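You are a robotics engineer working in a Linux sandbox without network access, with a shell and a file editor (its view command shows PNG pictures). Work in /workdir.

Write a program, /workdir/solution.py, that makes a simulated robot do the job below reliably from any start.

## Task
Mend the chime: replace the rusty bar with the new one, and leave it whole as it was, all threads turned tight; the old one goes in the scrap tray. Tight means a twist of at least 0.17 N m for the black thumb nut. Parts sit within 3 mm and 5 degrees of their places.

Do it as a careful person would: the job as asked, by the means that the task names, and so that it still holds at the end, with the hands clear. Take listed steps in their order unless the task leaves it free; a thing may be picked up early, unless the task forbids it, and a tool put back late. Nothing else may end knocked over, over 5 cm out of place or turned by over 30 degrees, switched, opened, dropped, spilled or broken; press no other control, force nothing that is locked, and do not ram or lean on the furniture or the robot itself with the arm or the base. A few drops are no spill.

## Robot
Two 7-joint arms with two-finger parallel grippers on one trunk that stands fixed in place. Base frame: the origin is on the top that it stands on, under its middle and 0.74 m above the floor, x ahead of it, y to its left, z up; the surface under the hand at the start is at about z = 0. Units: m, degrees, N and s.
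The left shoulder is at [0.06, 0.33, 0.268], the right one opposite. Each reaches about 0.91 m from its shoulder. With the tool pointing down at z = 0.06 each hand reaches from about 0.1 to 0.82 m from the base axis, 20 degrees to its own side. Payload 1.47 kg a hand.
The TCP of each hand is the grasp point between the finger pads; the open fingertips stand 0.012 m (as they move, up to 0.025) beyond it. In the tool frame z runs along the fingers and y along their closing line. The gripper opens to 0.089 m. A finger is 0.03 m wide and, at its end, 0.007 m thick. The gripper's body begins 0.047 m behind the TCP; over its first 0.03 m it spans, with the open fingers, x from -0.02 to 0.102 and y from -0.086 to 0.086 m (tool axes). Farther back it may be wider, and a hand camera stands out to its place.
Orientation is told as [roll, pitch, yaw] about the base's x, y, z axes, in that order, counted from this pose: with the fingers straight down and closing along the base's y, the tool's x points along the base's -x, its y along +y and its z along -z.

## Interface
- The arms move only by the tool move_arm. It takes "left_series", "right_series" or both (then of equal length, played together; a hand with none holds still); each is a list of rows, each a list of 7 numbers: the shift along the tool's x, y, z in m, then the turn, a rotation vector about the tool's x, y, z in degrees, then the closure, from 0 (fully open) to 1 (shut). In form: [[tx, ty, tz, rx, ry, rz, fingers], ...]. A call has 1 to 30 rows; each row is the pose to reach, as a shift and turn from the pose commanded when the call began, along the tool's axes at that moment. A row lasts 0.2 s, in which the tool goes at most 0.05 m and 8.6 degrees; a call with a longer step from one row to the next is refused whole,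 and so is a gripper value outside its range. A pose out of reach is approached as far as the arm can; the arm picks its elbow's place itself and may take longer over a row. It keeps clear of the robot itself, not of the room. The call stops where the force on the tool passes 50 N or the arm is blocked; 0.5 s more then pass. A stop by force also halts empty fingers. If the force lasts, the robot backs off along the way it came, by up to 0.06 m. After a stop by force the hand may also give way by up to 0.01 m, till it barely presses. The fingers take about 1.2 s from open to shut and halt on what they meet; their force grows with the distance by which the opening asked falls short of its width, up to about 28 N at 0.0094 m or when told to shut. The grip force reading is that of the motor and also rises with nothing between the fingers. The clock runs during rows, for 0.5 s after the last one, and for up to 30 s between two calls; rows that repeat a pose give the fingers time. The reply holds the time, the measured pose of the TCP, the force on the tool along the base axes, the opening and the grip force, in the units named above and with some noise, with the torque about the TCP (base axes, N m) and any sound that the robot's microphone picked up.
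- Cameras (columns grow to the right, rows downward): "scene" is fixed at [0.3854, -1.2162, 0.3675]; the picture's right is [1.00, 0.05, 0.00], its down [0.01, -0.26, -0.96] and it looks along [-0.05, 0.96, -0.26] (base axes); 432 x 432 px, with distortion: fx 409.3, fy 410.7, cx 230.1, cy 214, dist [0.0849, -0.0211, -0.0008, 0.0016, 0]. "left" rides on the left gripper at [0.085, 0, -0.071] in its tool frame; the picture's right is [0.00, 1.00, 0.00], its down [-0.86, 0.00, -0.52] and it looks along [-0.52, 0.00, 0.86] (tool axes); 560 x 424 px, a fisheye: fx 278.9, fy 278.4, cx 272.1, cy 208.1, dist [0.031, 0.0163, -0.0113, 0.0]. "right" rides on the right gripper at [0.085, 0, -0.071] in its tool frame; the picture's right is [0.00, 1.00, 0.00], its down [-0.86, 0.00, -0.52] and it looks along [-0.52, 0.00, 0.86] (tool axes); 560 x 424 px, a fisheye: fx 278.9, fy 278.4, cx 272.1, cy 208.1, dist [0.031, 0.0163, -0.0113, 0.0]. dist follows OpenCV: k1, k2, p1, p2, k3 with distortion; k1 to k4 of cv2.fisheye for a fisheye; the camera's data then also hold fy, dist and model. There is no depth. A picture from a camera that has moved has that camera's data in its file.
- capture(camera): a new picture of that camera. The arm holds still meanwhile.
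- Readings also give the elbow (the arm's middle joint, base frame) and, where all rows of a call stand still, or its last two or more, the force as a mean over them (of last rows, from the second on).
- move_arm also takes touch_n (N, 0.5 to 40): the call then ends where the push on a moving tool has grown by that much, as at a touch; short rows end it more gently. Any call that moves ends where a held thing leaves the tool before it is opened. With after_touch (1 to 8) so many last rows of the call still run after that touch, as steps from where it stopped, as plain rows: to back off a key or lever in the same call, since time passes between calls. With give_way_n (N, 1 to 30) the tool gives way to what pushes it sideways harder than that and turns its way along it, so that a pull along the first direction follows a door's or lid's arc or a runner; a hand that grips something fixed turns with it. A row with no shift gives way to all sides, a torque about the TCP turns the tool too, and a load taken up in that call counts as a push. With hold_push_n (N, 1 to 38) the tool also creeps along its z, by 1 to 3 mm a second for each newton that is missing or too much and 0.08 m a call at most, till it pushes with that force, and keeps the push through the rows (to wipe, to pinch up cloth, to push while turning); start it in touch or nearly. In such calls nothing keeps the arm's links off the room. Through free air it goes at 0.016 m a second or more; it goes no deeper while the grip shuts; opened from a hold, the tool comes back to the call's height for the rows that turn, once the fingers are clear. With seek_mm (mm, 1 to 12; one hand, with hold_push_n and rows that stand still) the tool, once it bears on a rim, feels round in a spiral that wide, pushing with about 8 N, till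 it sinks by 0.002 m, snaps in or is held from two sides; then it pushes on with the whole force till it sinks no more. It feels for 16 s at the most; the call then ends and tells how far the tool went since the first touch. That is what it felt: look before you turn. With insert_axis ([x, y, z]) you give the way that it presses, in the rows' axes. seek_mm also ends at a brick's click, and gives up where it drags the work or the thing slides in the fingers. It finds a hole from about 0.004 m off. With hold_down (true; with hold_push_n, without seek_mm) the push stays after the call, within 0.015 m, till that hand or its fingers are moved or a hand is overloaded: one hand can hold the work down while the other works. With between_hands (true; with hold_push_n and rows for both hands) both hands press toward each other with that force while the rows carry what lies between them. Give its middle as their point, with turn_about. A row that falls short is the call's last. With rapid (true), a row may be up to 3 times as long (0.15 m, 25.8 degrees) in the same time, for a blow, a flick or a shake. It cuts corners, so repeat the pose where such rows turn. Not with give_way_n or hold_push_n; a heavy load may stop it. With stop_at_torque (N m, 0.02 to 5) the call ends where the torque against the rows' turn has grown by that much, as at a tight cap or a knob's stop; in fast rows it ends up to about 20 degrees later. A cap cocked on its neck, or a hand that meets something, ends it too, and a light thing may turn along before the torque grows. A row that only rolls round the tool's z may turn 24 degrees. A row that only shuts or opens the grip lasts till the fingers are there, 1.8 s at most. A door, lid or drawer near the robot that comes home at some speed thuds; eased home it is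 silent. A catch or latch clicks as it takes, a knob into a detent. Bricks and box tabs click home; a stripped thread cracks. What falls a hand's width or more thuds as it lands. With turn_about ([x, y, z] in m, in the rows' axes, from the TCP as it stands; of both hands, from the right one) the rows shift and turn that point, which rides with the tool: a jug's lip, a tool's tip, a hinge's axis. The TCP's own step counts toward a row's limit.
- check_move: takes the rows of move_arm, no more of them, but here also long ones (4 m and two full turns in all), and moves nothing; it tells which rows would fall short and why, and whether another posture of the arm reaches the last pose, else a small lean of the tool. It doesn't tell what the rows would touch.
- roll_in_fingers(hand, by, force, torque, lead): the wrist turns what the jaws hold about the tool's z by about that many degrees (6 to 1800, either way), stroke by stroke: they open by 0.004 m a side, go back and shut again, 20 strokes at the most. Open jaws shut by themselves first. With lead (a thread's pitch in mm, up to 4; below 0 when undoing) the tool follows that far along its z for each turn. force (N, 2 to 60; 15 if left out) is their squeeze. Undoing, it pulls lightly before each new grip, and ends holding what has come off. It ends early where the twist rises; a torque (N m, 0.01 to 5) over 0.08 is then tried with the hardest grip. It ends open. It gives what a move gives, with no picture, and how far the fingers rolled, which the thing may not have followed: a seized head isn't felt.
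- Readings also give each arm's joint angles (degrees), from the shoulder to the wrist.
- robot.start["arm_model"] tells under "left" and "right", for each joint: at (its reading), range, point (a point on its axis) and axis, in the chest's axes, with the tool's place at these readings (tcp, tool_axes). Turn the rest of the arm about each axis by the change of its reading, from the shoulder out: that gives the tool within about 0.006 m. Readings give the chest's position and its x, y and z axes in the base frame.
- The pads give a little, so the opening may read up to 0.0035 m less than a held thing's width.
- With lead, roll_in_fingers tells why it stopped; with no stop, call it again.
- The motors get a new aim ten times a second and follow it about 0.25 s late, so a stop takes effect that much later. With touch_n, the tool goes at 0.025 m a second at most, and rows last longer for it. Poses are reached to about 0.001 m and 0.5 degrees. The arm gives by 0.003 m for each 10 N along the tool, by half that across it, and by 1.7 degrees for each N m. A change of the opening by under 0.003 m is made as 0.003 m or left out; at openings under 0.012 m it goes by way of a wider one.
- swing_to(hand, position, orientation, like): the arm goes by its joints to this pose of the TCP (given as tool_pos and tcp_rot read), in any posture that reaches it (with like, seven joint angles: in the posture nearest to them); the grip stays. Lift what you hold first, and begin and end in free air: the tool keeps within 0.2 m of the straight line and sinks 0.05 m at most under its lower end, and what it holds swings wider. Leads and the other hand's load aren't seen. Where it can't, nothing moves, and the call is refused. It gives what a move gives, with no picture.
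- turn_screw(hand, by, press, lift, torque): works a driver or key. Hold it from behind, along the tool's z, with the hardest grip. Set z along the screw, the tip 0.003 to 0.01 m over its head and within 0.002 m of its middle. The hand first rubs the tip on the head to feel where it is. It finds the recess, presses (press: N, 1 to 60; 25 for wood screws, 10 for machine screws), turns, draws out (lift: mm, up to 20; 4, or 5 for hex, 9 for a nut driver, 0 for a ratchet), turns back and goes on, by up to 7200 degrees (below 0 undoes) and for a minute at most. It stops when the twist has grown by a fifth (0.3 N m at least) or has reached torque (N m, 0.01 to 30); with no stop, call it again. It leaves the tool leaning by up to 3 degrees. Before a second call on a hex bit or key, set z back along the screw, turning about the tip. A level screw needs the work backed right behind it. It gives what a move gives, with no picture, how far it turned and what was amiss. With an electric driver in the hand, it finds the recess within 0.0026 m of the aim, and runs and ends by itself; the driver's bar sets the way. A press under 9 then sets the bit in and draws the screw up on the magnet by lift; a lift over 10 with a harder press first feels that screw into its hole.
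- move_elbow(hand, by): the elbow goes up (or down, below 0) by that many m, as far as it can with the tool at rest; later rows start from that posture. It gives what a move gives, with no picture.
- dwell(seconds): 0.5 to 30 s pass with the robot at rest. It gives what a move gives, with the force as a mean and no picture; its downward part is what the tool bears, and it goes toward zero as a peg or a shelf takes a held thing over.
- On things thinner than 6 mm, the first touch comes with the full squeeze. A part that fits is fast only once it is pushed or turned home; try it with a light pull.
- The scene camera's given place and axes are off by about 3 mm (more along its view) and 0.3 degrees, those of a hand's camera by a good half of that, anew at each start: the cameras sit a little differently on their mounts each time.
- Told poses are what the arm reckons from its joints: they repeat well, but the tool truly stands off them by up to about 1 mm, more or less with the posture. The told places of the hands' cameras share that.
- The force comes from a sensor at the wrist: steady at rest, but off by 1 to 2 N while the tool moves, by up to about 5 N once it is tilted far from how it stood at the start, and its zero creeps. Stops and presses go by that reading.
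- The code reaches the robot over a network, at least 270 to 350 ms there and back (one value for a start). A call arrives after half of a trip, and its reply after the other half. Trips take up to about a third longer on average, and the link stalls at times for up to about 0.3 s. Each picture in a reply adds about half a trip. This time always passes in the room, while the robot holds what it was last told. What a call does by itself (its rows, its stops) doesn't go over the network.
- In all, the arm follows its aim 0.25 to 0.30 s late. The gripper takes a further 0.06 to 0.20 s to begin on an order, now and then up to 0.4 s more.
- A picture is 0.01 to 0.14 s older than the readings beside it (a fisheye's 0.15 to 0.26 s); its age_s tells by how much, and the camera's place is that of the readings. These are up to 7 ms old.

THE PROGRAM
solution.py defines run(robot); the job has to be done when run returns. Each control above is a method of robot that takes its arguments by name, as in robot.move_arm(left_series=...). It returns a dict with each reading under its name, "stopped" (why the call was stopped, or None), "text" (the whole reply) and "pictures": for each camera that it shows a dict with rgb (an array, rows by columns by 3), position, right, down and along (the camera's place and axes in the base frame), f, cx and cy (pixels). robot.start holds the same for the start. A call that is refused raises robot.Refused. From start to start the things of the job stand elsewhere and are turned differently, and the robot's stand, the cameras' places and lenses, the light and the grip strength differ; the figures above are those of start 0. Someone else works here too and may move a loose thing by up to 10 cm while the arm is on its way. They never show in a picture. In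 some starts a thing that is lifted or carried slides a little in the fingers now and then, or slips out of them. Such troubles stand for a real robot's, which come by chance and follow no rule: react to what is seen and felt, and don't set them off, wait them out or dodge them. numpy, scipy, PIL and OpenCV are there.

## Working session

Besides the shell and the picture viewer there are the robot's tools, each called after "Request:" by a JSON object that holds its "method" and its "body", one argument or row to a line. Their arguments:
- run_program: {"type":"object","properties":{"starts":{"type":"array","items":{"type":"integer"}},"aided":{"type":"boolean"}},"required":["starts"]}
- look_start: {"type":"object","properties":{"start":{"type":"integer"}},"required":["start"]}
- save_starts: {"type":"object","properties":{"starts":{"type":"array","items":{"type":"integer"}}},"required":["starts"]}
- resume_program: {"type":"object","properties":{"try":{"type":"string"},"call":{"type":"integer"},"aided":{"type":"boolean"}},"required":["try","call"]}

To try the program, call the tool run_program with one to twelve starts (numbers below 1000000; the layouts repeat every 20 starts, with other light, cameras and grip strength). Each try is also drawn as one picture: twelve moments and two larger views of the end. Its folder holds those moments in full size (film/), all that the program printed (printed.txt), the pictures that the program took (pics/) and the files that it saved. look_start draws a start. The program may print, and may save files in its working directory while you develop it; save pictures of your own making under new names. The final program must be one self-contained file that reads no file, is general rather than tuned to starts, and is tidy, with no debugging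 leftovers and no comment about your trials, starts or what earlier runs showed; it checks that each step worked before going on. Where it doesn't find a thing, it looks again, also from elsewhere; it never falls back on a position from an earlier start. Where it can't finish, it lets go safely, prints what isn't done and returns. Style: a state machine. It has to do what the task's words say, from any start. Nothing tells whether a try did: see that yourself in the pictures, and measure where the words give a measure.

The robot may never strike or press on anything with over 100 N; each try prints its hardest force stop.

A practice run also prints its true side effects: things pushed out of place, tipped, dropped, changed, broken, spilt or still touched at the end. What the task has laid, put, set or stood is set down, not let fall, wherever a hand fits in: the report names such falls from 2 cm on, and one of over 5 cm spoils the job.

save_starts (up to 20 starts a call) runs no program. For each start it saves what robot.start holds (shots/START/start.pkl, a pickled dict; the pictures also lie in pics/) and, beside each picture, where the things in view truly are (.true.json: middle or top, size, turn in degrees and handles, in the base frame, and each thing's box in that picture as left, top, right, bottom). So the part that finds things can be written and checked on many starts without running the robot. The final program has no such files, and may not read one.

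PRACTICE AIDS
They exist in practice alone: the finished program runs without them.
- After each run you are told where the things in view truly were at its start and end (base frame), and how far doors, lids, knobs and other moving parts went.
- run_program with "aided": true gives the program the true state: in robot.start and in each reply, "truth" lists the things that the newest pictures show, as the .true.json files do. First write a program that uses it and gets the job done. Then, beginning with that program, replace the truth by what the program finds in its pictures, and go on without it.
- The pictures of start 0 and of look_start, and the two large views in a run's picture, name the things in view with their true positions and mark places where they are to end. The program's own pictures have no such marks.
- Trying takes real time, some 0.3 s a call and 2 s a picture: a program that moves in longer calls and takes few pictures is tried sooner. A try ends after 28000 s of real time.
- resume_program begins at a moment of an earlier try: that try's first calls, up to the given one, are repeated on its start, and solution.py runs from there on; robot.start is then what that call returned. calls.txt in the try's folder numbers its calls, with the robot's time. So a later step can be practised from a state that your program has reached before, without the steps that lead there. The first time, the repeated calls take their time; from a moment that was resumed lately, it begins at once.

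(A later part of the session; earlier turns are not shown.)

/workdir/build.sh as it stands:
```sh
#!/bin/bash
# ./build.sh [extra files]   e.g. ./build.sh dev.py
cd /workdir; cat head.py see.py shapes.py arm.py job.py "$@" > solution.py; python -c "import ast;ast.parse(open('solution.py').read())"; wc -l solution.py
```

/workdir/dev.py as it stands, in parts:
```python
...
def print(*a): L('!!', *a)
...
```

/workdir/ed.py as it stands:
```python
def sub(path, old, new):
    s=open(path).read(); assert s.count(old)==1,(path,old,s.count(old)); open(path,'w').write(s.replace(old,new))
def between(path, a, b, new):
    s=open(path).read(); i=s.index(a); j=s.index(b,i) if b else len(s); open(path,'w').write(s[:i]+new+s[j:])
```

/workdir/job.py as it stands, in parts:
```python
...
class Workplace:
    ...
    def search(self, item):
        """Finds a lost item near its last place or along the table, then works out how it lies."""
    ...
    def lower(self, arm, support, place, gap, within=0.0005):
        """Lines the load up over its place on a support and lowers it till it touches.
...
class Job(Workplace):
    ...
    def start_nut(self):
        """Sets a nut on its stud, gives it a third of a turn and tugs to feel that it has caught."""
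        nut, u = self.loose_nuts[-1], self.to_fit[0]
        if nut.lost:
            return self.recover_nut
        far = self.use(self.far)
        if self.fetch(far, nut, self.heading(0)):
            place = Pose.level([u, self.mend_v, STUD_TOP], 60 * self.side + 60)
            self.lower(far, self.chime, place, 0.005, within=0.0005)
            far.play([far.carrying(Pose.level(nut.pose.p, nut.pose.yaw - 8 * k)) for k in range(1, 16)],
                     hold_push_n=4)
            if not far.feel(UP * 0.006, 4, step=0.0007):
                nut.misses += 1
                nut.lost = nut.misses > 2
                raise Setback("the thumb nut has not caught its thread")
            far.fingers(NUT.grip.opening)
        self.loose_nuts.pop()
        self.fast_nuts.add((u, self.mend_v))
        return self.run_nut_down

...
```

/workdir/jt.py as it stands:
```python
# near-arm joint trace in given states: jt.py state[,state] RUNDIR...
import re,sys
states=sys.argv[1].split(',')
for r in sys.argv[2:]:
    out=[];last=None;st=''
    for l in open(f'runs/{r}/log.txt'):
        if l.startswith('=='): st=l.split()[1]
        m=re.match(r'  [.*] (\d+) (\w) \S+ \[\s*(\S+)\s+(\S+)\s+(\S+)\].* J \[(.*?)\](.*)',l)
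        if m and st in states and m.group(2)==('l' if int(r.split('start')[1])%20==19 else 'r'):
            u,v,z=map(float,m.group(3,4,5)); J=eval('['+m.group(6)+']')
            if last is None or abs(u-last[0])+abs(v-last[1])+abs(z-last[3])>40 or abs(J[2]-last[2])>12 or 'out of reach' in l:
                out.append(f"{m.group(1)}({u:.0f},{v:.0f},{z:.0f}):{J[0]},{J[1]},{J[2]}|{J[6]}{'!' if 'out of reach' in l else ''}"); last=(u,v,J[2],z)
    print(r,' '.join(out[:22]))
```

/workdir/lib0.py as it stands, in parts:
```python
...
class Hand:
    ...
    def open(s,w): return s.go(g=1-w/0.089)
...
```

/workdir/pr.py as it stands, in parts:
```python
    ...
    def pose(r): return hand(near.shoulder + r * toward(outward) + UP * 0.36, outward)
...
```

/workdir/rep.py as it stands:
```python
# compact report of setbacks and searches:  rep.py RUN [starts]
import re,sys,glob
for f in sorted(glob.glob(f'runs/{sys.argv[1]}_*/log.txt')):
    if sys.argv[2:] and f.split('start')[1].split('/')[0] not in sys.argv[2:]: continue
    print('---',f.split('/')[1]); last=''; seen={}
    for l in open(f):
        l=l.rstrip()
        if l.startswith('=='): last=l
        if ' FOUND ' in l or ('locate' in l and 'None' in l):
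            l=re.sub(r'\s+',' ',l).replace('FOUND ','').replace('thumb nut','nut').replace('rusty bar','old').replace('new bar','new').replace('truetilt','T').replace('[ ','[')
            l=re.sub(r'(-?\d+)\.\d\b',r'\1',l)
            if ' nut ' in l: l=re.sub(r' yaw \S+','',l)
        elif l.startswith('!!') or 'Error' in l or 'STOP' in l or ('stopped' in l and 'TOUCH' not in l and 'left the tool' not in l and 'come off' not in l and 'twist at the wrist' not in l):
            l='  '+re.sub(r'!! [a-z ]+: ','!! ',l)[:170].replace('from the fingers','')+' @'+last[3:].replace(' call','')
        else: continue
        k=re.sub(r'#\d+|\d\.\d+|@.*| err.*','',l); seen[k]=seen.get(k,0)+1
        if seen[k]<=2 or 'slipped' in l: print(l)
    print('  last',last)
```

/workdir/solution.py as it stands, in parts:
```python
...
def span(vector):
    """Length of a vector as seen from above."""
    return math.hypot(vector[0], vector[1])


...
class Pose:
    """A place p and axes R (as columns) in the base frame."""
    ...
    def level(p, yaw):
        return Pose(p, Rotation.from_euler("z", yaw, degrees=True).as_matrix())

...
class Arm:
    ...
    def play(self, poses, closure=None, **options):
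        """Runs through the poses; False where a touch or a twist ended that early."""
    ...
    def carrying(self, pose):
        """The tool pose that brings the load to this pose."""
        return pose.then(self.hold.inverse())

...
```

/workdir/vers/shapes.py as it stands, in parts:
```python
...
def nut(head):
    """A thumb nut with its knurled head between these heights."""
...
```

Request:
{"method": "run_program", "body": {
  "starts": [9,10,14,16,19,7,12,18],
  "aided": true
}}

```text
start 9: the program ran to its end; ended at 1560 s after 521 calls; force stops 0; side effects: none; picture: runs/038_start9/film.png
truly, at the start (base frame, m): new bar middle [0.216, -0.437, 0.019], turned -78.0 degrees; chime cover middle [0.226, -0.198, 0.057], turned -45.0 degrees; scrap tray top [0.544, -0.552, 0.004], turned -45.0 degrees; leaflet middle [0.631, -0.172, 0.133], turned -42.0 degrees; scrap tray middle [0.544, -0.552, 0.013], turned -45.0 degrees; card rest middle [0.216, -0.437, 0.009], turned -78.0 degrees; door chime base middle [0.226, -0.198, 0.03], turned -45.0 degrees
truly, at the end (base frame, m): brass tone bar middle [0.262, -0.156, 0.052], turned -47.0 degrees; new bar middle [0.195, -0.219, 0.052], turned -47.0 degrees; black thumb nut middle [0.225, -0.252, 0.062], turned -8.0 degrees; black thumb nut middle [0.231, -0.124, 0.062], turned -63.0 degrees; black thumb nut middle [0.293, -0.189, 0.062], turned -66.0 degrees; chime cover middle [0.228, -0.188, 0.057], turned -47.0 degrees; rusty bar middle [0.545, -0.551, 0.006], turned -45.0 degrees; scrap tray top [0.545, -0.551, 0.004], turned -45.0 degrees; card rest middle [0.189, -0.441, 0.009], turned -78.0 degrees; door chime base middle [0.228, -0.188, 0.03], turned -47.0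 degrees; leaflet middle [0.631, -0.172, 0.133], turned -42.0 degrees; scrap tray middle [0.545, -0.551, 0.013], turned -45.0 degrees

start 10: the program ran to its end; ended at 1546 s after 470 calls; force stops 0; side effects: none; picture: runs/038_start10/film.png
truly, at the start (base frame, m): new bar middle [0.341, -0.473, 0.019], turned -41.0 degrees; chime cover middle [0.226, -0.198, 0.057], turned -45.0 degrees; scrap tray top [0.544, -0.552, 0.004], turned -45.0 degrees; leaflet middle [0.653, -0.177, 0.133], turned -60.0 degrees; card rest middle [0.341, -0.473, 0.009], turned -41.0 degrees; door chime base middle [0.226, -0.198, 0.03], turned -45.0 degrees; scrap tray middle [0.544, -0.552, 0.013], turned -45.0 degrees
truly, at the end (base frame, m): brass tone bar middle [0.261, -0.163, 0.052], turned -46.0 degrees; new bar middle [0.195, -0.228, 0.052], turned -46.0 degrees; black thumb nut middle [0.227, -0.26, 0.062], turned -6.0 degrees; black thumb nut middle [0.23, -0.131, 0.062], turned -59.0 degrees; black thumb nut middle [0.292, -0.196, 0.062], turned -59.0 degrees; chime cover middle [0.228, -0.196, 0.057], turned -45.0 degrees; rusty bar middle [0.545, -0.551, 0.006], turned -44.0 degrees; scrap tray top [0.544, -0.552, 0.004], turned -45.0 degrees; card rest middle [0.341, -0.473, 0.009], turned -41.0 degrees; door chime base middle [0.228, -0.196, 0.03], turned -46.0 degrees; scrap tray middle [0.544, -0.552, 0.013], turned -45.0 degrees; leaflet middle [0.653, -0.177, 0.133], turned -60.0 degrees

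start 14: the program ran to its end; ended at 1470 s after 487 calls; force stops 0; side effects: none; picture: runs/038_start14/film.png
truly, at the start (base frame, m): new bar middle [0.421, -0.334, 0.019], turned -26.0 degrees; chime cover middle [0.191, -0.163, 0.057], turned -45.0 degrees; scrap tray top [0.509, -0.516, 0.004], turned -45.0 degrees; leaflet middle [0.472, -0.076, 0.133], turned -37.0 degrees; scrap tray middle [0.509, -0.516, 0.013], turned -45.0 degrees; card rest middle [0.421, -0.334, 0.009], turned -26.0 degrees; door chime base middle [0.191, -0.163, 0.03], turned -45.0 degrees
truly, at the end (base frame, m): brass tone bar middle [0.226, -0.125, 0.052], turned -46.0 degrees; new bar middle [0.159, -0.188, 0.052], turned -46.0 degrees; black thumb nut middle [0.19, -0.221, 0.062], turned 3.0 degrees; black thumb nut middle [0.195, -0.093, 0.062], turned -65.0 degrees; black thumb nut middle [0.257, -0.158, 0.062], turned -62.0 degrees; chime cover middle [0.193, -0.157, 0.057], turned -46.0 degrees; rusty bar middle [0.51, -0.516, 0.006], turned -45.0 degrees; scrap tray top [0.509, -0.516, 0.004], turned -45.0 degrees; card rest middle [0.421, -0.333, 0.009], turned -26.0 degrees; leaflet middle [0.472, -0.076, 0.133], turned -37.0 degrees; door chime base middle [0.193, -0.157, 0.03], turned -46.0 degrees; scrap tray middle [0.509, -0.516, 0.013], turned -45.0 degrees

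start 16: the program ran to its end; ended at 1687 s after 648 calls; force stops 0; side effects: none; picture: runs/038_start16/film.png
truly, at the start (base frame, m): new bar middle [0.428, -0.346, 0.019], turned -38.0 degrees; chime cover middle [0.262, -0.163, 0.057], turned -45.0 degrees; scrap tray top [0.58, -0.516, 0.004], turned -45.0 degrees; card rest middle [0.428, -0.346, 0.009], turned -38.0 degrees; scrap tray middle [0.58, -0.516, 0.013], turned -45.0 degrees; leaflet middle [0.573, -0.095, 0.133], turned -28.0 degrees; door chime base middle [0.262, -0.163, 0.03], turned -45.0 degrees
truly, at the end (base frame, m): brass tone bar middle [0.296, -0.128, 0.052], turned -45.0 degrees; new bar middle [0.231, -0.192, 0.052], turned -45.0 degrees; black thumb nut middle [0.262, -0.224, 0.062], turned -23.0 degrees; black thumb nut middle [0.264, -0.096, 0.062], turned -64.0 degrees; black thumb nut middle [0.328, -0.16, 0.062], turned -61.0 degrees; chime cover middle [0.263, -0.16, 0.057], turned -45.0 degrees; rusty bar middle [0.58, -0.516, 0.006], turned -45.0 degrees; scrap tray top [0.58, -0.516, 0.004], turned -45.0 degrees; card rest middle [0.428, -0.345, 0.009], turned -39.0 degrees; leaflet middle [0.573, -0.095, 0.133], turned -28.0 degrees; door chime base middle [0.263, -0.16, 0.03], turned -45.0 degrees; scrap tray middle [0.58, -0.516, 0.013], turned -45.0 degrees

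start 19: the program ran to its end; ended at 1555 s after 589 calls; force stops 0; side effects: none; picture: runs/038_start19/film.png
truly, at the start (base frame, m): new bar middle [0.478, 0.315, 0.019], turned 33.0 degrees; chime cover middle [0.233, 0.191, 0.057], turned 45.0 degrees; scrap tray top [0.587, 0.509, 0.004], turned 45.0 degrees; leaflet middle [0.285, 0.604, 0.133], turned 36.0 degrees; door chime base middle [0.233, 0.191, 0.03], turned 45.0 degrees; card rest middle [0.478, 0.315, 0.009], turned 33.0 degrees; scrap tray middle [0.587, 0.509, 0.013], turned 45.0 degrees
truly, at the end (base frame, m): chime cover middle [0.233, 0.187, 0.057], turned 45.0 degrees; rusty bar middle [0.586, 0.508, 0.006], turned 45.0 degrees; scrap tray top [0.587, 0.509, 0.004], turned 45.0 degrees; card rest middle [0.478, 0.315, 0.009], turned 33.0 degrees; leaflet middle [0.285, 0.604, 0.133], turned 36.0 degrees; door chime base middle [0.233, 0.187, 0.03], turned 44.0 degrees; scrap tray middle [0.587, 0.509, 0.013], turned 45.0 degrees

start 7: the program ran to its end; ended at 1567 s after 552 calls; force stops 0; side effects: none; picture: runs/038_start7/film.png
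truly, at the start (base frame, m): new bar middle [0.365, -0.427, 0.019], turned -59.0 degrees; chime cover middle [0.226, -0.198, 0.057], turned -45.0 degrees; scrap tray top [0.544, -0.552, 0.004], turned -45.0 degrees; card rest middle [0.365, -0.427, 0.009], turned -59.0 degrees; leaflet middle [0.593, -0.136, 0.133], turned -49.0 degrees; scrap tray middle [0.544, -0.552, 0.013], turned -45.0 degrees; door chime base middle [0.226, -0.198, 0.03], turned -45.0 degrees
truly, at the end (base frame, m): brass tone bar middle [0.26, -0.163, 0.052], turned -45.0 degrees; new bar middle [0.196, -0.228, 0.052], turned -45.0 degrees; black thumb nut middle [0.227, -0.26, 0.062], turned 18.0 degrees; black thumb nut middle [0.229, -0.131, 0.062], turned -62.0 degrees; black thumb nut middle [0.292, -0.195, 0.062], turned -61.0 degrees; chime cover middle [0.228, -0.196, 0.057], turned -45.0 degrees; rusty bar middle [0.545, -0.552, 0.006], turned -45.0 degrees; scrap tray top [0.545, -0.551, 0.004], turned -45.0 degrees; card rest middle [0.365, -0.427, 0.009], turned -59.0 degrees; door chime base middle [0.228, -0.196, 0.03], turned -45.0 degrees; leaflet middle [0.593, -0.136, 0.133], turned -49.0 degrees; scrap tray middle [0.545, -0.551, 0.013], turned -45.0 degrees

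start 12: the program ran to its end; ended at 1650 s after 525 calls; force stops 0; side effects: none; picture: runs/038_start12/film.png
truly, at the start (base frame, m): new bar middle [0.337, -0.446, 0.019], turned -45.0 degrees; chime cover middle [0.226, -0.198, 0.057], turned -45.0 degrees; scrap tray top [0.544, -0.552, 0.004], turned -45.0 degrees; card rest middle [0.337, -0.446, 0.009], turned -45.0 degrees; leaflet middle [0.535, -0.134, 0.133], turned -47.0 degrees; scrap tray middle [0.544, -0.552, 0.013], turned -45.0 degrees; door chime base middle [0.226, -0.198, 0.03], turned -45.0 degrees
truly, at the end (base frame, m): brass tone bar middle [0.261, -0.16, 0.052], turned -46.0 degrees; new bar middle [0.195, -0.224, 0.052], turned -46.0 degrees; black thumb nut middle [0.226, -0.256, 0.062], turned -7.0 degrees; black thumb nut middle [0.23, -0.127, 0.062], turned -65.0 degrees; black thumb nut middle [0.292, -0.192, 0.062], turned -60.0 degrees; chime cover middle [0.228, -0.192, 0.057], turned -46.0 degrees; rusty bar middle [0.545, -0.55, 0.006], turned -45.0 degrees; scrap tray top [0.544, -0.552, 0.004], turned -45.0 degrees; card rest middle [0.338, -0.447, 0.009], turned -46.0 degrees; leaflet middle [0.535, -0.134, 0.133], turned -47.0 degrees; door chime base middle [0.228, -0.192, 0.03], turned -46.0 degrees; scrap tray middle [0.544, -0.552, 0.013], turned -45.0 degrees

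start 18: the program ran to its end; ended at 1531 s after 545 calls; force stops 0; side effects: none; picture: runs/038_start18/film.png
truly, at the start (base frame, m): new bar middle [0.354, -0.463, 0.019], turned -41.0 degrees; chime cover middle [0.226, -0.198, 0.057], turned -45.0 degrees; scrap tray top [0.544, -0.552, 0.004], turned -45.0 degrees; leaflet middle [0.568, -0.045, 0.133], turned -32.0 degrees; card rest middle [0.354, -0.463, 0.009], turned -41.0 degrees; scrap tray middle [0.544, -0.552, 0.013], turned -45.0 degrees; door chime base middle [0.226, -0.198, 0.03], turned -45.0 degrees
truly, at the end (base frame, m): brass tone bar middle [0.261, -0.16, 0.052], turned -45.0 degrees; new bar middle [0.196, -0.224, 0.052], turned -46.0 degrees; black thumb nut middle [0.227, -0.256, 0.062], turned -16.0 degrees; black thumb nut middle [0.229, -0.128, 0.062], turned -61.0 degrees; black thumb nut middle [0.292, -0.192, 0.062], turned -64.0 degrees; chime cover middle [0.228, -0.192, 0.057], turned -45.0 degrees; rusty bar middle [0.545, -0.551, 0.006], turned -45.0 degrees; scrap tray top [0.545, -0.551, 0.004], turned -45.0 degrees; card rest middle [0.354, -0.464, 0.009], turned -41.0 degrees; door chime base middle [0.228, -0.192, 0.03], turned -45.0 degrees; scrap tray middle [0.545, -0.551, 0.013], turned -45.0 degrees; leaflet middle [0.568, -0.045, 0.133], turned -32.0 degrees
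```

```bash
cd /workdir && python rep.py 038; tail -qn1 runs/038_*/log.txt | cut -c1-100; python jt.py close_cover 038_start9 038_start14 | cut -c1-600
```

```text
--- 038_start10
  !! the cover slipped  @close_cover 382
 #101 0.88 cover [505 -201 0] yaw -178 tilt 0 err [0 -2 -0] yaw 0 T 0
  !! The chime is mended. @clear_hands 466
  last == clear_hands call 466
--- 038_start12
  !! the cover slipped  @lay_cover_aside 62
 #26 0.95 cover [88 2 31] yaw -179 tilt 13 axis -0 err [-0 0 -0] yaw -0 T 13
  !! the new bar slipped  @seat_new_bar 233
 #75 0.92 new [252 -88 16] yaw -179 tilt 0 err [-0 -0 -0] yaw 0 T 0
  !! The chime is mended. @clear_hands 521
  last == clear_hands call 521
--- 038_start14
  !! the cover slipped  @lay_cover_aside 61
 #26 0.87 cover [46 -6 44] yaw 178 tilt 14 axis -1 err [-0 -0 0] yaw 0 T 15
  !! the cover slipped  @close_cover 407
 #112 0.99 cover [399 -136 12] yaw 170 tilt 9 axis -100 err [-0 -1 0] yaw -0 T 10
  !! The chime is mended. @clear_hands 483
  last == clear_hands call 483
--- 038_start16
  !! the thumb nut slipped  @lay_nut_aside 105
 #31 locate nut None
 #34 locate nut None
 #46 0.96 nut [-207 -50 15] tilt 179 axis 151
 #55 0.95 nut [139 31 33] tilt 179 axis 127 err [-1 -0 -0] T 180
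 #64 0.93 nut [114 30 18] tilt 1 err [-0 -1 0] T 0
  !! the thumb nut slipped  @start_nut 374
 #116 0.89 nut [120 -41 17] tilt 1 err [-0 -0 0] T 0
  !! The chime is mended. @clear_hands 644
  last == clear_hands call 644
--- 038_start18
  !! the cover slipped  @lay_cover_aside 61
 #25 1 cover [0 1 19] yaw -179 tilt 0 err [0 0 -0] yaw 0 T 0
  !! the new bar slipped  @seat_new_bar 225
 #75 0.94 new [123 -20 21] yaw 165 tilt 8 axis -14 err [0 -0 -1] yaw -0 T 9
  !! the cover slipped  @close_cover 462
 #124 0.99 cover [423 -147 12] yaw 174 tilt 9 axis -96 err [1 -0 0] yaw -0 T 10
  !! The chime is mended. @clear_hands 541
  last == clear_hands call 541
--- 038_start19
  !! the cover slipped  @lay_cover_aside 60
 #26 0.97 cover [35 -1 36] yaw -3 tilt 10 axis -3 err [-0 -0 -0] yaw 0 T 10
  !! the thumb nut slipped  @lay_nut_aside 144
 #44 0 nut [-50 -45 59] tilt 46 axis 171 err [0 -0 -0] T 47
 #53 0.89 nut [145 -31 23] tilt 47 axis 180 err [0 0 -0] T 48
 #62 0.95 nut [137 -32 18] tilt 0 err [0 0 0] T 0
  !! the cover is no longer where it was @close_cover 526
  !! The chime is mended. @clear_hands 585
  last == clear_hands call 585
--- 038_start7
  !! the thumb nut slipped  @start_nut 228
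 #78 0.83 nut [117 -49 17] tilt 2 err [-0 0 0] T 0
  !! the thumb nut slipped  @lay_nut_aside 282
 #88 0.93 nut [116 -12 17] tilt 2 err [-0 -0 -0] T 0
  !! the cover slipped  @close_cover 472
 #136 0.94 cover [234 -30 17] yaw 179 tilt 7 axis 46 err [-0 0 0] yaw -0 T 8
  !! The chime is mended. @clear_hands 548
  last == clear_hands call 548
--- 038_start9
  !! the thumb nut slipped  @lay_nut_aside 107
 #34 0.98 nut [-56 -44 54] tilt 0 err [0 1 -0] T 0
  !! the thumb nut has not caught its thread @start_nut 307
  !! the thumb nut has not caught its thread @start_nut 333
  !! the cover slipped  @close_cover 435
 #117 0.97 cover [285 -59 14] yaw 172 tilt 6 axis -176 err [0 -0 0] yaw 0 T 7
  !! The chime is mended. @clear_hands 517
  last == clear_hands call 517
!! The chime is mended.
!! The chime is mended.
!! The chime is mended.
!! The chime is mended.
!! The chime is mended.
!! The chime is mended.
!! The chime is mended.
!! The chime is mended.
038_start9 440(463,-214,360):-140,5,98|4 441(328,-216,360):-44,-26,0|0 442(228,-30,360):-14,-33,4|-54 443(229,-30,175):-14,-29,5|-54 444(-2,-1,174):9,-59,28|-26 446(228,-29,176):-15,-29,6|-54 448(467,-211,177):-29,4,-17|-90 451(467,-210,127):-29,9,-17|-93 454(467,-209,86):-29,14,-16|-95 459(467,-210,128):-29,9,-17|-93 462(229,-29,128):-13,-24,5|-54 463(228,-29,176):-13,-29,4|-54 465(229,-30,361):-14,-33,3|-54 466(463,-213,360):-36,0,-9|0 467(328,-215,361):-44,-26,-1|0 468(268,1,360):-34,-25,19|29 469(268,-1,290):-35,-26,21|28 473(228,-1,290):-16,-30,9|-52 475(280,-1,290):-17,-22,6|-55 476(280,
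038_start14 412(510,-207,360):-136,5,94|4 413(374,-210,360):-44,-26,0|0 414(230,-28,360):-13,-40,6|-51 415(230,-28,176):-12,-38,8|-51 416(0,3,176):14,-62,33|-19 418(231,-29,176):-12,-38,8|-52 420(513,-206,176):-28,5,-18|-90 423(512,-205,125):-28,9,-17|-93 426(512,-205,85):-29,14,-16|-95 431(512,-205,128):-28,9,-17|-93 434(363,-111,127):-20,-15,-9|-71 435(363,-111,176):-20,-20,-8|-70 437(362,-111,361):-21,-26,-5|-70 438(508,-205,361):-35,0,-10|0 439(374,-208,361):-44,-26,-1|0 440(404,-53,360):-37,-14,11|20 441(403,-52,290):-36,-14,11|21 445(363,-51,291):-24,-21,3|-64 447(398,-82,291):-26,-17,0|
```

```bash
cd /workdir && awk '/== start_nut call 307/,/== run_nut_down/' runs/038_start9/log.txt | head -90 | sed -E 's/J \[[^]]*\]//; s/ +/ /g' | cut -c1-190 | grep -v "^ \. " | head -70
```

```text
== start_nut call 307
 #86 sight True [1.0] thumb nut [-123.1 -46.0 18.0] yaw 4.2 tilt 0.1 err [0.3 0.5 0.0] yaw -66.8 truetilt 0
 #87 sight True [1.0] thumb nut [-123.1 -45.7 18.0] yaw 6.4 tilt 0.1 err [0.5 0.7 0.0] yaw -64.7 truetilt 0
 * 315 l 1051.2 [-123.0 -46.7 44.1] F [0.6, 0.5, 0.4] Mz -0.01 w 0.0374 {'touch_n': 4}
 #88 sight True [0.67] thumb nut [-123.8 -45.8 18.0] yaw 1.2 tilt 0.1 err [-0.1 1.1 0.0] yaw -69.9 truetilt 0
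 #89 held [0.57, 0.5, 0.26] [-1.0 -0.3 26.7] thumb nut [-124.0 -45.9 17.8] yaw -0.0 tilt 0.2 err [ 0.7 1.2 -0.2] yaw -71.1 truetilt 0
 * 319 l 1056.5 [-123.4 -46.6 56.4] F [0.7, 0.2, 0.1] Mz -0.01 w 0.0245 {'touch_n': 7}
 #90 held [0.65, 0.66, 0.17] [-1.0 -0.2 27.6] thumb nut [-123.9 -46.1 72.7] yaw -0.1 tilt 0.5 err [-0.3 1.0 -1.3] yaw -71.2 truetilt 0
 #91 held [0.73, 0.68, 0.05] [-1.0 -0.1 26.7] thumb nut [-44.8 -45.6 74.3] yaw 120.3 tilt 0.3 err [ 0.9 -0.6 -0.6] yaw -70.8 truetilt 0
 #91 sight True [0.89] chime [ 227.5 -195.0 0.3] yaw -45.1 tilt 0.0 err [ 0.5 -0.0 0.8] yaw -0.1 truetilt 0
 * 327 l 1069.9 [-45.7 -45.4 92.9] F [0.8, 0.3, 0.2] Mz -0.01 w 0.0245 {'touch_n': 4}
 #92 held [0.68, 0.68, 0.2] [-1.0 -0.1 26.7] thumb nut [-45.6 -45.9 66.3] yaw 119.7 tilt 0.2 err [-0.2 -0.1 -0.4] yaw -71.4 truetilt 0
 #92 sight True [0.85] chime [ 227.2 -194.9 0.3] yaw -45.2 tilt 0.0 err [0.3 0.1 0.8] yaw -0.2 truetilt 0
 * 329 l 1072.9 [-45.4 -45.4 86.3] F [0.6, 0.5, 0.6] Mz -0.01 w 0.0245 {'touch_n': 2.5} stopped in row 7 (left hand): TOUCH
 * 330 l 1074.5 [-45.5 -45.4 86.3] F [0.5, 0.8, 0.7] Mz -0.01 w 0.0245 {'touch_n': 2.5} stopped in row 3 (left hand): TOUCH
 #93 held [0.57, 0.15, 0.17] [-1.0 -0.3 26.0] thumb nut [-44.9 -46.2 60.5] yaw 119.8 tilt 0.2 err [ 0.9 0.4 -0.1] yaw -71.4 truetilt 3
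 #93 sight True [0.73] chime [ 228.8 -192.7 0.4] yaw -45.9 tilt 0.1 err [0.8 0.3 0.9] yaw 0.1 truetilt 0
 lowered [-3.8 0.3 -0.6] 0.5 0.2
 * 332 l 1079.4 [-42.8 -50.1 85.9] F [0.1, 0.1, 2.5] Mz -0.01 w 0.0245 {'hold_push_n': 4}
 * 333 l 1082.5 [-43.4 -49.2 90.2] F [0.7, 0.4, -0.2] Mz -0.01 w 0.0245 {'touch_n': 4}
!! tightening the thumb nuts: the thumb nut has not caught its thread
== start_nut call 333
 #94 held [0.6, 0.68, 0.15] [-1.0 -0.1 27.3] thumb nut [-45.5 -45.4 64.1] yaw 120.3 tilt 0.0 err [ 0.5 0.3 -1.5] yaw -71.6 truetilt 3
 #94 sight True [0.83] chime [ 228.4 -192.4 0.4] yaw -45.8 tilt 0.0 err [0.4 0.6 0.9] yaw 0.2 truetilt 0
 #95 held [0.67, 0.68, 0.1] [-1.0 -0.2 27.4] thumb nut [-45.5 -46.0 65.3] yaw 120.2 tilt 0.1 err [ 0.8 0.2 -1.2] yaw -71.6 truetilt 3
 #95 sight True [0.86] chime [ 228.4 -192.5 0.3] yaw -45.8 tilt 0.1 err [0.4 0.5 0.8] yaw 0.2 truetilt 0
 * 344 l 1100.0 [-46.0 -45.3 86.2] F [0.5, 0.5, 0.5] Mz -0.01 w 0.0245 {'touch_n': 2.5} stopped in row 8 (left hand): TOUCH
 * 345 l 1101.4 [-46.1 -45.2 86.2] F [0.6, 0.4, 0.6] Mz -0.01 w 0.0245 {'touch_n': 2.5} stopped in row 3 (left hand): TOUCH
 #96 held [0.6, 0.12, 0.21] [-1.0 -0.3 25.8] thumb nut [-45.7 -46.0 60.7] yaw 120.2 tilt 0.0 err [0.6 0.3 0.1] yaw -71.6 truetilt 3
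 #96 sight True [0.75] chime [ 228.8 -190.4 0.5] yaw -46.5 tilt 0.1 err [0.8 0.6 1.0] yaw -0.5 truetilt 0
 lowered [-2.7 -0.2 -0.4] 0.9 0.0
 * 347 l 1106.4 [-43.3 -49.4 85.9] F [-0.6, 2.5, 4.2] Mz 0.0 w 0.0245 {'hold_push_n': 4}
 * 348 l 1109.5 [-43.1 -49.0 90.6] F [0.8, 0.3, 0.1] Mz -0.02 w 0.0245 {'touch_n': 4}
!! tightening the thumb nuts: the thumb nut has not caught its thread
== start_nut call 348
 #97 held [0.62, 0.57, 0.14] [-1.0 -0.2 25.9] thumb nut [-45.2 -46.1 65.8] yaw 120.1 tilt 0.5 err [0.3 0.7 0.3] yaw -71.4 truetilt 3
 #97 sight True [0.86] chime [ 228.8 -190.5 0.3] yaw -46.4 tilt 0.0 err [0.8 0.5 0.8] yaw -0.4 truetilt 0
 #98 held [0.64, 0.59, 0.2] [-1.0 -0.2 25.8] thumb nut [-45.4 -45.8 66.0] yaw 120.0 tilt 0.1 err [0.3 0.8 0.4] yaw -71.4 truetilt 3
 #98 sight True [0.84] chime [ 228.8 -190.5 0.4] yaw -46.4 tilt 0.0 err [0.8 0.5 0.9] yaw -0.4 truetilt 0
 * 357 l 1124.3 [-46.0 -45.3 84.9] F [0.8, 0.4, -0.1] Mz -0.03 w 0.0245 {'touch_n': 2.5} stopped in row 6 (left hand): TOUCH
 * 358 l 1125.6 [-46.0 -45.3 84.9] F [0.7, 0.4, 0.4] Mz -0.03 w 0.0245 {'touch_n': 2.5} stopped in row 2 (left hand): TOUCH
 #99 held [0.68, 0.36, 0.22] [-0.9 -0.1 26.0] thumb nut [-45.6 -45.9 58.9] yaw 120.0 tilt 0.1 err [ 0.2 -0.1 0.3] yaw -72.5 truetilt 0
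 #99 sight True [0.8] chime [ 228.8 -190.0 0.3] yaw -46.6 tilt 0.0 err [0.9 0.0 0.8] yaw 0.4 truetilt 0
 lowered [-0.6 -0.1 -2.1] 0.2 0.0
 * 360 l 1130.1 [-44.4 -46.5 84.6] F [0.6, 1.8, 4.3] Mz 0.01 w 0.0241 {'hold_push_n': 4}
 * 361 l 1132.5 [-44.4 -46.5 84.6] F [0.8, 0.3, 0.1] Mz -0.04 w 0.0241 {'touch_n': 4} stopped in row 7 (left hand): TOUCH
 * 362 l 1134.2 [-44.4 -46.5 84.6] F [0.8, 0.6, -0.1] Mz -0.04 w 0.0241 {'touch_n': 4} stopped in row 4 (left hand): TOUCH
== run_nut_down call 363
```

View /workdir/runs/038_start9/film.png

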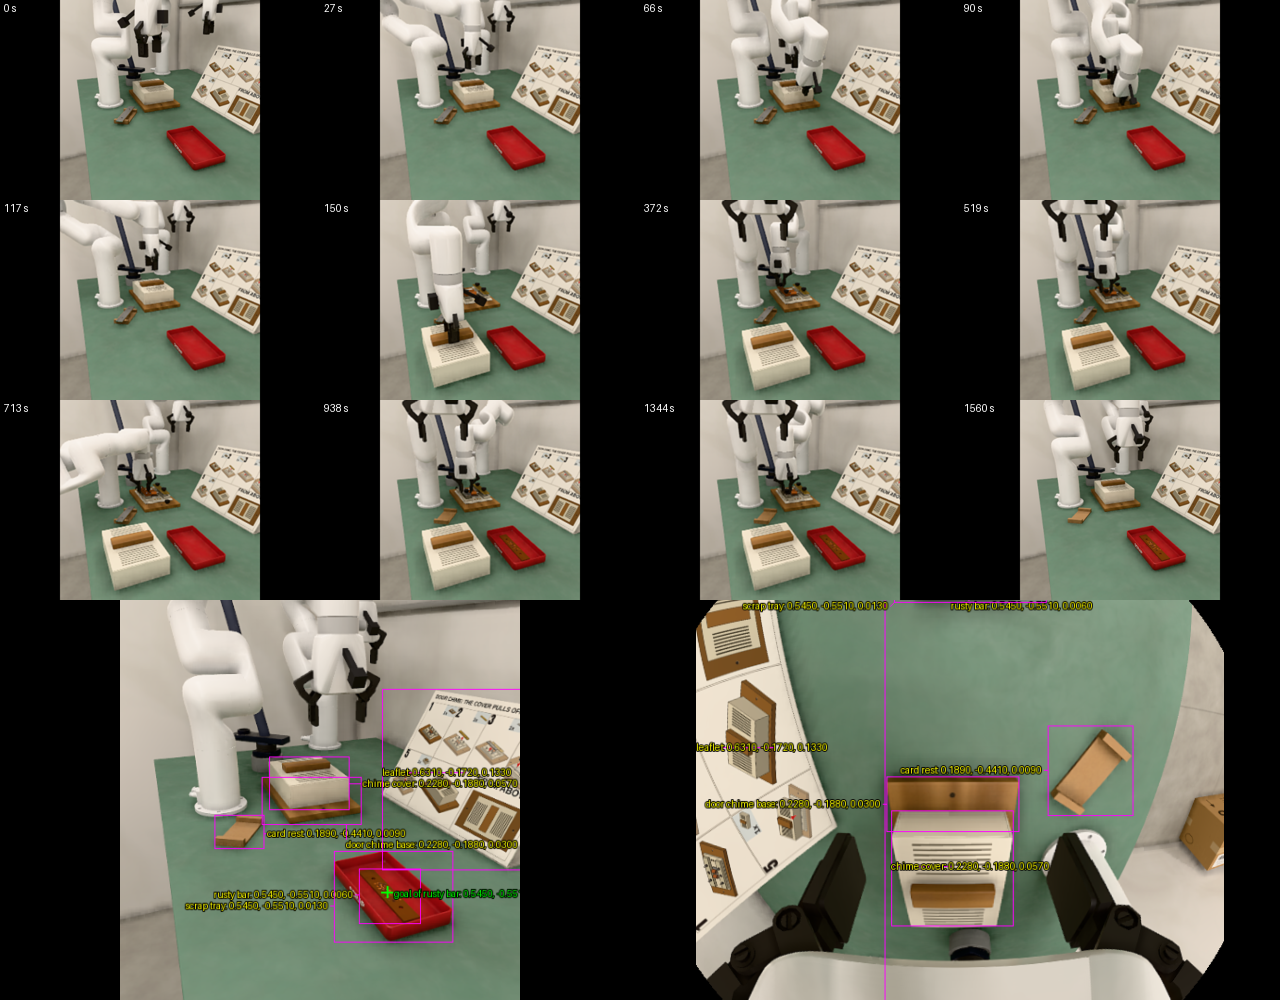

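```bash
cd /workdir && python - <<'EOF'
import glob,re
rows=[]
for f in sorted(glob.glob('runs/03[1-8]_*/log.txt')+glob.glob('runs/027_*/log.txt')):
    st='';low=None
    for l in open(f):
        if l.startswith('=='):
            if st=='start_nut' and low: rows.append((f.split('/')[1],low,res))
            st=l.split()[1]; low=None; res='ok'
        if st=='start_nut' and l.startswith(' lowered'):
            low=[float(x) for x in re.search(r'\[(.*?)\]',l).group(1).split()]
        if l.startswith('!!'): res=l.split(':')[-1].strip()[:40]
import math
print(len(rows))
ok=[r for r in rows if r[2]=='ok']
import numpy as np
print('ok span pct',np.percentile([math.hypot(*r[1][:2]) for r in ok],[50,75,90,95,100]),'z',np.percentile([r[1][2] for r in ok],[0,10,50,90,100]))
for r in rows:
    if r[2]!='ok' or math.hypot(*r[1][:2])>1.8: print(r)
EOF
```

```text
66
ok span pct [0.5        0.63245553 0.72663084 0.919759   1.81107703] z [-2.4 -2.  -1.7 -1.3 -1. ]
('031_start12', [-10.6, -2.9, -5.6], 'the thumb nut has not caught its thread')
('034_start19', [-1.8, -0.2, -1.4], 'ok')
('038_start9', [-3.8, 0.3, -0.6], 'the thumb nut has not caught its thread')
('038_start9', [-2.7, -0.2, -0.4], 'the thumb nut has not caught its thread')
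```

```bash
cd /workdir && cat > e8.py <<'EOF'
from ed import *
sub('job.py', '''            self.lower(far, self.chime, place, 0.005, within=0.0005)
            far.play([far.carrying(Pose.level(nut.pose.p, nut.pose.yaw - 8 * k)) for k in range(1, 16)],
                     hold_push_n=4)
''', '''            if span(self.lower(far, self.chime, place, 0.005, within=0.0005).p) < 0.0025:
                far.play([far.carrying(Pose.level(nut.pose.p, nut.pose.yaw - 8 * k)) for k in range(1, 16)],
                         hold_push_n=4)
''')
EOF
python e8.py && ./build.sh && cp solution.py vers/v4.py && grep -n "open(\|pickle\|truth" solution.py
```

```text
1354 solution.py
```

Request:
{"method": "run_program", "body": {
  "starts": [110,111,112,113,114,115,116,117,118,119]
}}

```text
start 110: the program ran to its end; ended at 1363 s after 436 calls; force stops 0; side effects: none; picture: runs/039_start110/film.png
truly, at the start (base frame, m): new bar middle [0.341, -0.473, 0.019], turned -41.0 degrees; chime cover middle [0.226, -0.198, 0.057], turned -45.0 degrees; scrap tray top [0.544, -0.552, 0.004], turned -45.0 degrees; card rest middle [0.341, -0.473, 0.009], turned -41.0 degrees; scrap tray middle [0.544, -0.552, 0.013], turned -45.0 degrees; door chime base middle [0.226, -0.198, 0.03], turned -45.0 degrees; leaflet middle [0.653, -0.177, 0.133], turned -60.0 degrees
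truly, at the end (base frame, m): brass tone bar middle [0.262, -0.163, 0.052], turned -45.0 degrees; new bar middle [0.197, -0.227, 0.052], turned -45.0 degrees; black thumb nut middle [0.229, -0.259, 0.062], turned 1.0 degrees; black thumb nut middle [0.23, -0.131, 0.062], turned -61.0 degrees; black thumb nut middle [0.294, -0.194, 0.062], turned -61.0 degrees; chime cover middle [0.229, -0.195, 0.057], turned -45.0 degrees; rusty bar middle [0.544, -0.55, 0.006], turned -45.0 degrees; scrap tray top [0.544, -0.552, 0.004], turned -45.0 degrees; card rest middle [0.341, -0.473, 0.009], turned -41.0 degrees; door chime base middle [0.229, -0.195, 0.03], turned -45.0 degrees; scrap tray middle [0.544, -0.552, 0.013], turned -45.0 degrees; leaflet middle [0.653, -0.177, 0.133], turned -60.0 degrees
The chime is mended.

start 111: the program ran to its end; ended at 1800 s after 635 calls; force stops 0; side effects: none; picture: runs/039_start111/film.png
truly, at the start (base frame, m): new bar middle [0.365, -0.407, 0.019], turned -33.0 degrees; chime cover middle [0.226, -0.198, 0.057], turned -45.0 degrees; scrap tray top [0.544, -0.552, 0.004], turned -45.0 degrees; leaflet middle [0.627, -0.114, 0.133], turned -39.0 degrees; door chime base middle [0.226, -0.198, 0.03], turned -45.0 degrees; card rest middle [0.365, -0.407, 0.009], turned -33.0 degrees; scrap tray middle [0.544, -0.552, 0.013], turned -45.0 degrees
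truly, at the end (base frame, m): brass tone bar middle [0.262, -0.16, 0.052], turned -46.0 degrees; new bar middle [0.196, -0.224, 0.052], turned -47.0 degrees; black thumb nut middle [0.226, -0.257, 0.062], turned -9.0 degrees; black thumb nut middle [0.23, -0.128, 0.062], turned -60.0 degrees; black thumb nut middle [0.293, -0.193, 0.062], turned -65.0 degrees; chime cover middle [0.228, -0.192, 0.057], turned -46.0 degrees; rusty bar middle [0.545, -0.553, 0.006], turned -45.0 degrees; scrap tray top [0.544, -0.552, 0.004], turned -45.0 degrees; card rest middle [0.365, -0.408, 0.009], turned -34.0 degrees; door chime base middle [0.228, -0.192, 0.03], turned -46.0 degrees; scrap tray middle [0.544, -0.552, 0.013], turned -45.0 degrees; leaflet middle [0.627, -0.114, 0.133], turned -39.0 degrees
undoing the thumb nuts: the thumb nut slipped from the fingers
The chime is mended.

start 112: the program ran to its end; ended at 1468 s after 470 calls; force stops 0; side effects: none; picture: runs/039_start112/film.png
truly, at the start (base frame, m): new bar middle [0.337, -0.446, 0.019], turned -45.0 degrees; chime cover middle [0.226, -0.198, 0.057], turned -45.0 degrees; scrap tray top [0.544, -0.552, 0.004], turned -45.0 degrees; leaflet middle [0.535, -0.134, 0.133], turned -47.0 degrees; card rest middle [0.337, -0.446, 0.009], turned -45.0 degrees; door chime base middle [0.226, -0.198, 0.03], turned -45.0 degrees; scrap tray middle [0.544, -0.552, 0.013], turned -45.0 degrees
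truly, at the end (base frame, m): brass tone bar middle [0.26, -0.163, 0.052], turned -45.0 degrees; new bar middle [0.195, -0.228, 0.052], turned -45.0 degrees; black thumb nut middle [0.226, -0.26, 0.062], turned -2.0 degrees; black thumb nut middle [0.228, -0.131, 0.062], turned -59.0 degrees; black thumb nut middle [0.291, -0.196, 0.062], turned -59.0 degrees; chime cover middle [0.227, -0.196, 0.057], turned -45.0 degrees; rusty bar middle [0.545, -0.552, 0.006], turned -45.0 degrees; scrap tray top [0.545, -0.551, 0.004], turned -45.0 degrees; card rest middle [0.337, -0.446, 0.009], turned -45.0 degrees; leaflet middle [0.535, -0.134, 0.133], turned -47.0 degrees; door chime base middle [0.227, -0.196, 0.03], turned -45.0 degrees; scrap tray middle [0.545, -0.551, 0.013], turned -45.0 degrees
scrapping the rusty bar: the rusty bar slipped from the fingers
The chime is mended.

start 113: the program ran to its end; ended at 1529 s after 426 calls; force stops 0; side effects: none; picture: runs/039_start113/film.png
truly, at the start (base frame, m): new bar middle [0.442, -0.324, 0.019], turned -22.0 degrees; chime cover middle [0.226, -0.198, 0.057], turned -45.0 degrees; scrap tray top [0.544, -0.552, 0.004], turned -45.0 degrees; leaflet middle [0.611, -0.143, 0.133], turned -64.0 degrees; card rest middle [0.442, -0.324, 0.009], turned -22.0 degrees; scrap tray middle [0.544, -0.552, 0.013], turned -45.0 degrees; door chime base middle [0.226, -0.198, 0.03], turned -45.0 degrees
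truly, at the end (base frame, m): brass tone bar middle [0.262, -0.161, 0.052], turned -46.0 degrees; new bar middle [0.196, -0.225, 0.052], turned -46.0 degrees; black thumb nut middle [0.228, -0.257, 0.062], turned -4.0 degrees; black thumb nut middle [0.231, -0.129, 0.062], turned -62.0 degrees; black thumb nut middle [0.294, -0.193, 0.062], turned -65.0 degrees; chime cover middle [0.23, -0.193, 0.057], turned -46.0 degrees; rusty bar middle [0.545, -0.551, 0.006], turned -45.0 degrees; scrap tray top [0.544, -0.552, 0.004], turned -45.0 degrees; card rest middle [0.442, -0.324, 0.009], turned -22.0 degrees; door chime base middle [0.23, -0.193, 0.03], turned -46.0 degrees; leaflet middle [0.611, -0.143, 0.133], turned -64.0 degrees; scrap tray middle [0.544, -0.552, 0.013], turned -45.0 degrees
The chime is mended.

start 114: the program ran to its end; ended at 1389 s after 438 calls; force stops 0; side effects: none; picture: runs/039_start114/film.png
truly, at the start (base frame, m): new bar middle [0.421, -0.334, 0.019], turned -26.0 degrees; chime cover middle [0.191, -0.163, 0.057], turned -45.0 degrees; scrap tray top [0.509, -0.516, 0.004], turned -45.0 degrees; leaflet middle [0.472, -0.076, 0.133], turned -37.0 degrees; scrap tray middle [0.509, -0.516, 0.013], turned -45.0 degrees; card rest middle [0.421, -0.334, 0.009], turned -26.0 degrees; door chime base middle [0.191, -0.163, 0.03], turned -45.0 degrees
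truly, at the end (base frame, m): brass tone bar middle [0.227, -0.123, 0.052], turned -46.0 degrees; new bar middle [0.161, -0.186, 0.052], turned -46.0 degrees; black thumb nut middle [0.192, -0.219, 0.062], turned -8.0 degrees; black thumb nut middle [0.196, -0.091, 0.062], turned -65.0 degrees; black thumb nut middle [0.258, -0.155, 0.062], turned -59.0 degrees; chime cover middle [0.194, -0.155, 0.057], turned -46.0 degrees; rusty bar middle [0.508, -0.515, 0.006], turned -45.0 degrees; scrap tray top [0.509, -0.516, 0.004], turned -45.0 degrees; card rest middle [0.421, -0.334, 0.009], turned -26.0 degrees; leaflet middle [0.472, -0.076, 0.133], turned -37.0 degrees; door chime base middle [0.194, -0.155, 0.03], turned -46.0 degrees; scrap tray middle [0.509, -0.516, 0.013], turned -45.0 degrees
The chime is mended.

start 115: the program ran to its end; ended at 1355 s after 449 calls; force stops 0; side effects: none; picture: runs/039_start115/film.png
truly, at the start (base frame, m): new bar middle [0.359, -0.438, 0.019], turned -42.0 degrees; chime cover middle [0.226, -0.198, 0.057], turned -45.0 degrees; scrap tray top [0.544, -0.552, 0.004], turned -45.0 degrees; leaflet middle [0.574, -0.114, 0.133], turned -62.0 degrees; card rest middle [0.359, -0.438, 0.009], turned -42.0 degrees; scrap tray middle [0.544, -0.552, 0.013], turned -45.0 degrees; door chime base middle [0.226, -0.198, 0.03], turned -45.0 degrees
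truly, at the end (base frame, m): brass tone bar middle [0.262, -0.161, 0.052], turned -45.0 degrees; new bar middle [0.197, -0.226, 0.052], turned -45.0 degrees; black thumb nut middle [0.229, -0.258, 0.062], turned -1.0 degrees; black thumb nut middle [0.23, -0.129, 0.062], turned -61.0 degrees; black thumb nut middle [0.294, -0.193, 0.062], turned -64.0 degrees; chime cover middle [0.23, -0.194, 0.057], turned -45.0 degrees; rusty bar middle [0.545, -0.551, 0.006], turned -45.0 degrees; scrap tray top [0.544, -0.552, 0.004], turned -45.0 degrees; card rest middle [0.359, -0.438, 0.009], turned -43.0 degrees; door chime base middle [0.23, -0.194, 0.03], turned -45.0 degrees; leaflet middle [0.574, -0.114, 0.133], turned -62.0 degrees; scrap tray middle [0.544, -0.552, 0.013], turned -45.0 degrees
The chime is mended.

start 116: the program ran to its end; ended at 1332 s after 451 calls; force stops 0; side effects: none; picture: runs/039_start116/film.png
truly, at the start (base frame, m): new bar middle [0.428, -0.346, 0.019], turned -38.0 degrees; chime cover middle [0.262, -0.163, 0.057], turned -45.0 degrees; scrap tray top [0.58, -0.516, 0.004], turned -45.0 degrees; leaflet middle [0.573, -0.095, 0.133], turned -28.0 degrees; door chime base middle [0.262, -0.163, 0.03], turned -45.0 degrees; card rest middle [0.428, -0.346, 0.009], turned -38.0 degrees; scrap tray middle [0.58, -0.516, 0.013], turned -45.0 degrees
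truly, at the end (base frame, m): brass tone bar middle [0.294, -0.127, 0.052], turned -45.0 degrees; new bar middle [0.229, -0.192, 0.052], turned -45.0 degrees; black thumb nut middle [0.261, -0.224, 0.062], turned 2.0 degrees; black thumb nut middle [0.262, -0.095, 0.062], turned -67.0 degrees; black thumb nut middle [0.326, -0.159, 0.062], turned -61.0 degrees; chime cover middle [0.262, -0.16, 0.057], turned -45.0 degrees; rusty bar middle [0.58, -0.516, 0.006], turned -45.0 degrees; scrap tray top [0.58, -0.516, 0.004], turned -45.0 degrees; card rest middle [0.427, -0.346, 0.009], turned -39.0 degrees; leaflet middle [0.573, -0.095, 0.133], turned -28.0 degrees; door chime base middle [0.262, -0.16, 0.03], turned -45.0 degrees; scrap tray middle [0.58, -0.516, 0.013], turned -45.0 degrees
tightening the thumb nuts: the chime is no longer where it was
The chime is mended.

start 117: the program ran to its end; ended at 1516 s after 441 calls; force stops 0; side effects: none; picture: runs/039_start117/film.png
truly, at the start (base frame, m): new bar middle [0.379, -0.393, 0.019], turned -64.0 degrees; chime cover middle [0.226, -0.198, 0.057], turned -45.0 degrees; scrap tray top [0.544, -0.552, 0.004], turned -45.0 degrees; leaflet middle [0.627, -0.084, 0.133], turned -41.0 degrees; card rest middle [0.379, -0.393, 0.009], turned -64.0 degrees; scrap tray middle [0.544, -0.552, 0.013], turned -45.0 degrees; door chime base middle [0.226, -0.198, 0.03], turned -45.0 degrees
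truly, at the end (base frame, m): brass tone bar middle [0.259, -0.162, 0.052], turned -46.0 degrees; new bar middle [0.193, -0.226, 0.052], turned -46.0 degrees; black thumb nut middle [0.225, -0.258, 0.062], turned -24.0 degrees; black thumb nut middle [0.228, -0.13, 0.062], turned -59.0 degrees; black thumb nut middle [0.29, -0.194, 0.062], turned -59.0 degrees; chime cover middle [0.226, -0.194, 0.057], turned -46.0 degrees; rusty bar middle [0.544, -0.551, 0.006], turned -45.0 degrees; scrap tray top [0.545, -0.552, 0.004], turned -45.0 degrees; card rest middle [0.379, -0.393, 0.009], turned -64.0 degrees; door chime base middle [0.226, -0.194, 0.03], turned -46.0 degrees; scrap tray middle [0.545, -0.552, 0.013], turned -45.0 degrees; leaflet middle [0.627, -0.084, 0.133], turned -41.0 degrees
The chime is mended.

start 118: the program ran to its end; ended at 1356 s after 434 calls; force stops 0; side effects: none; picture: runs/039_start118/film.png
truly, at the start (base frame, m): new bar middle [0.354, -0.463, 0.019], turned -41.0 degrees; chime cover middle [0.226, -0.198, 0.057], turned -45.0 degrees; scrap tray top [0.544, -0.552, 0.004], turned -45.0 degrees; leaflet middle [0.568, -0.045, 0.133], turned -32.0 degrees; door chime base middle [0.226, -0.198, 0.03], turned -45.0 degrees; card rest middle [0.354, -0.463, 0.009], turned -41.0 degrees; scrap tray middle [0.544, -0.552, 0.013], turned -45.0 degrees
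truly, at the end (base frame, m): brass tone bar middle [0.261, -0.162, 0.052], turned -45.0 degrees; new bar middle [0.196, -0.226, 0.052], turned -45.0 degrees; black thumb nut middle [0.228, -0.258, 0.062], turned 0.0 degrees; black thumb nut middle [0.23, -0.13, 0.062], turned -59.0 degrees; black thumb nut middle [0.293, -0.194, 0.062], turned -62.0 degrees; chime cover middle [0.229, -0.194, 0.057], turned -45.0 degrees; rusty bar middle [0.547, -0.552, 0.006], turned -45.0 degrees; scrap tray top [0.544, -0.552, 0.004], turned -45.0 degrees; card rest middle [0.353, -0.464, 0.009], turned -41.0 degrees; door chime base middle [0.229, -0.194, 0.03], turned -45.0 degrees; scrap tray middle [0.544, -0.552, 0.013], turned -45.0 degrees; leaflet middle [0.568, -0.045, 0.133], turned -32.0 degrees
The chime is mended.

start 119: the program ran to its end; ended at 1299 s after 418 calls; force stops 0; side effects: none; picture: runs/039_start119/film.png
truly, at the start (base frame, m): new bar middle [0.478, 0.315, 0.019], turned 33.0 degrees; chime cover middle [0.233, 0.191, 0.057], turned 45.0 degrees; scrap tray top [0.587, 0.509, 0.004], turned 45.0 degrees; leaflet middle [0.285, 0.604, 0.133], turned 36.0 degrees; scrap tray middle [0.587, 0.509, 0.013], turned 45.0 degrees; card rest middle [0.478, 0.315, 0.009], turned 33.0 degrees; door chime base middle [0.233, 0.191, 0.03], turned 45.0 degrees
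truly, at the end (base frame, m): chime cover middle [0.235, 0.187, 0.057], turned 44.0 degrees; rusty bar middle [0.587, 0.509, 0.006], turned 45.0 degrees; scrap tray top [0.587, 0.509, 0.004], turned 45.0 degrees; card rest middle [0.478, 0.315, 0.009], turned 33.0 degrees; leaflet middle [0.285, 0.604, 0.133], turned 36.0 degrees; door chime base middle [0.235, 0.187, 0.03], turned 45.0 degrees; scrap tray middle [0.587, 0.509, 0.013], turned 45.0 degrees
The chime is mended.
```

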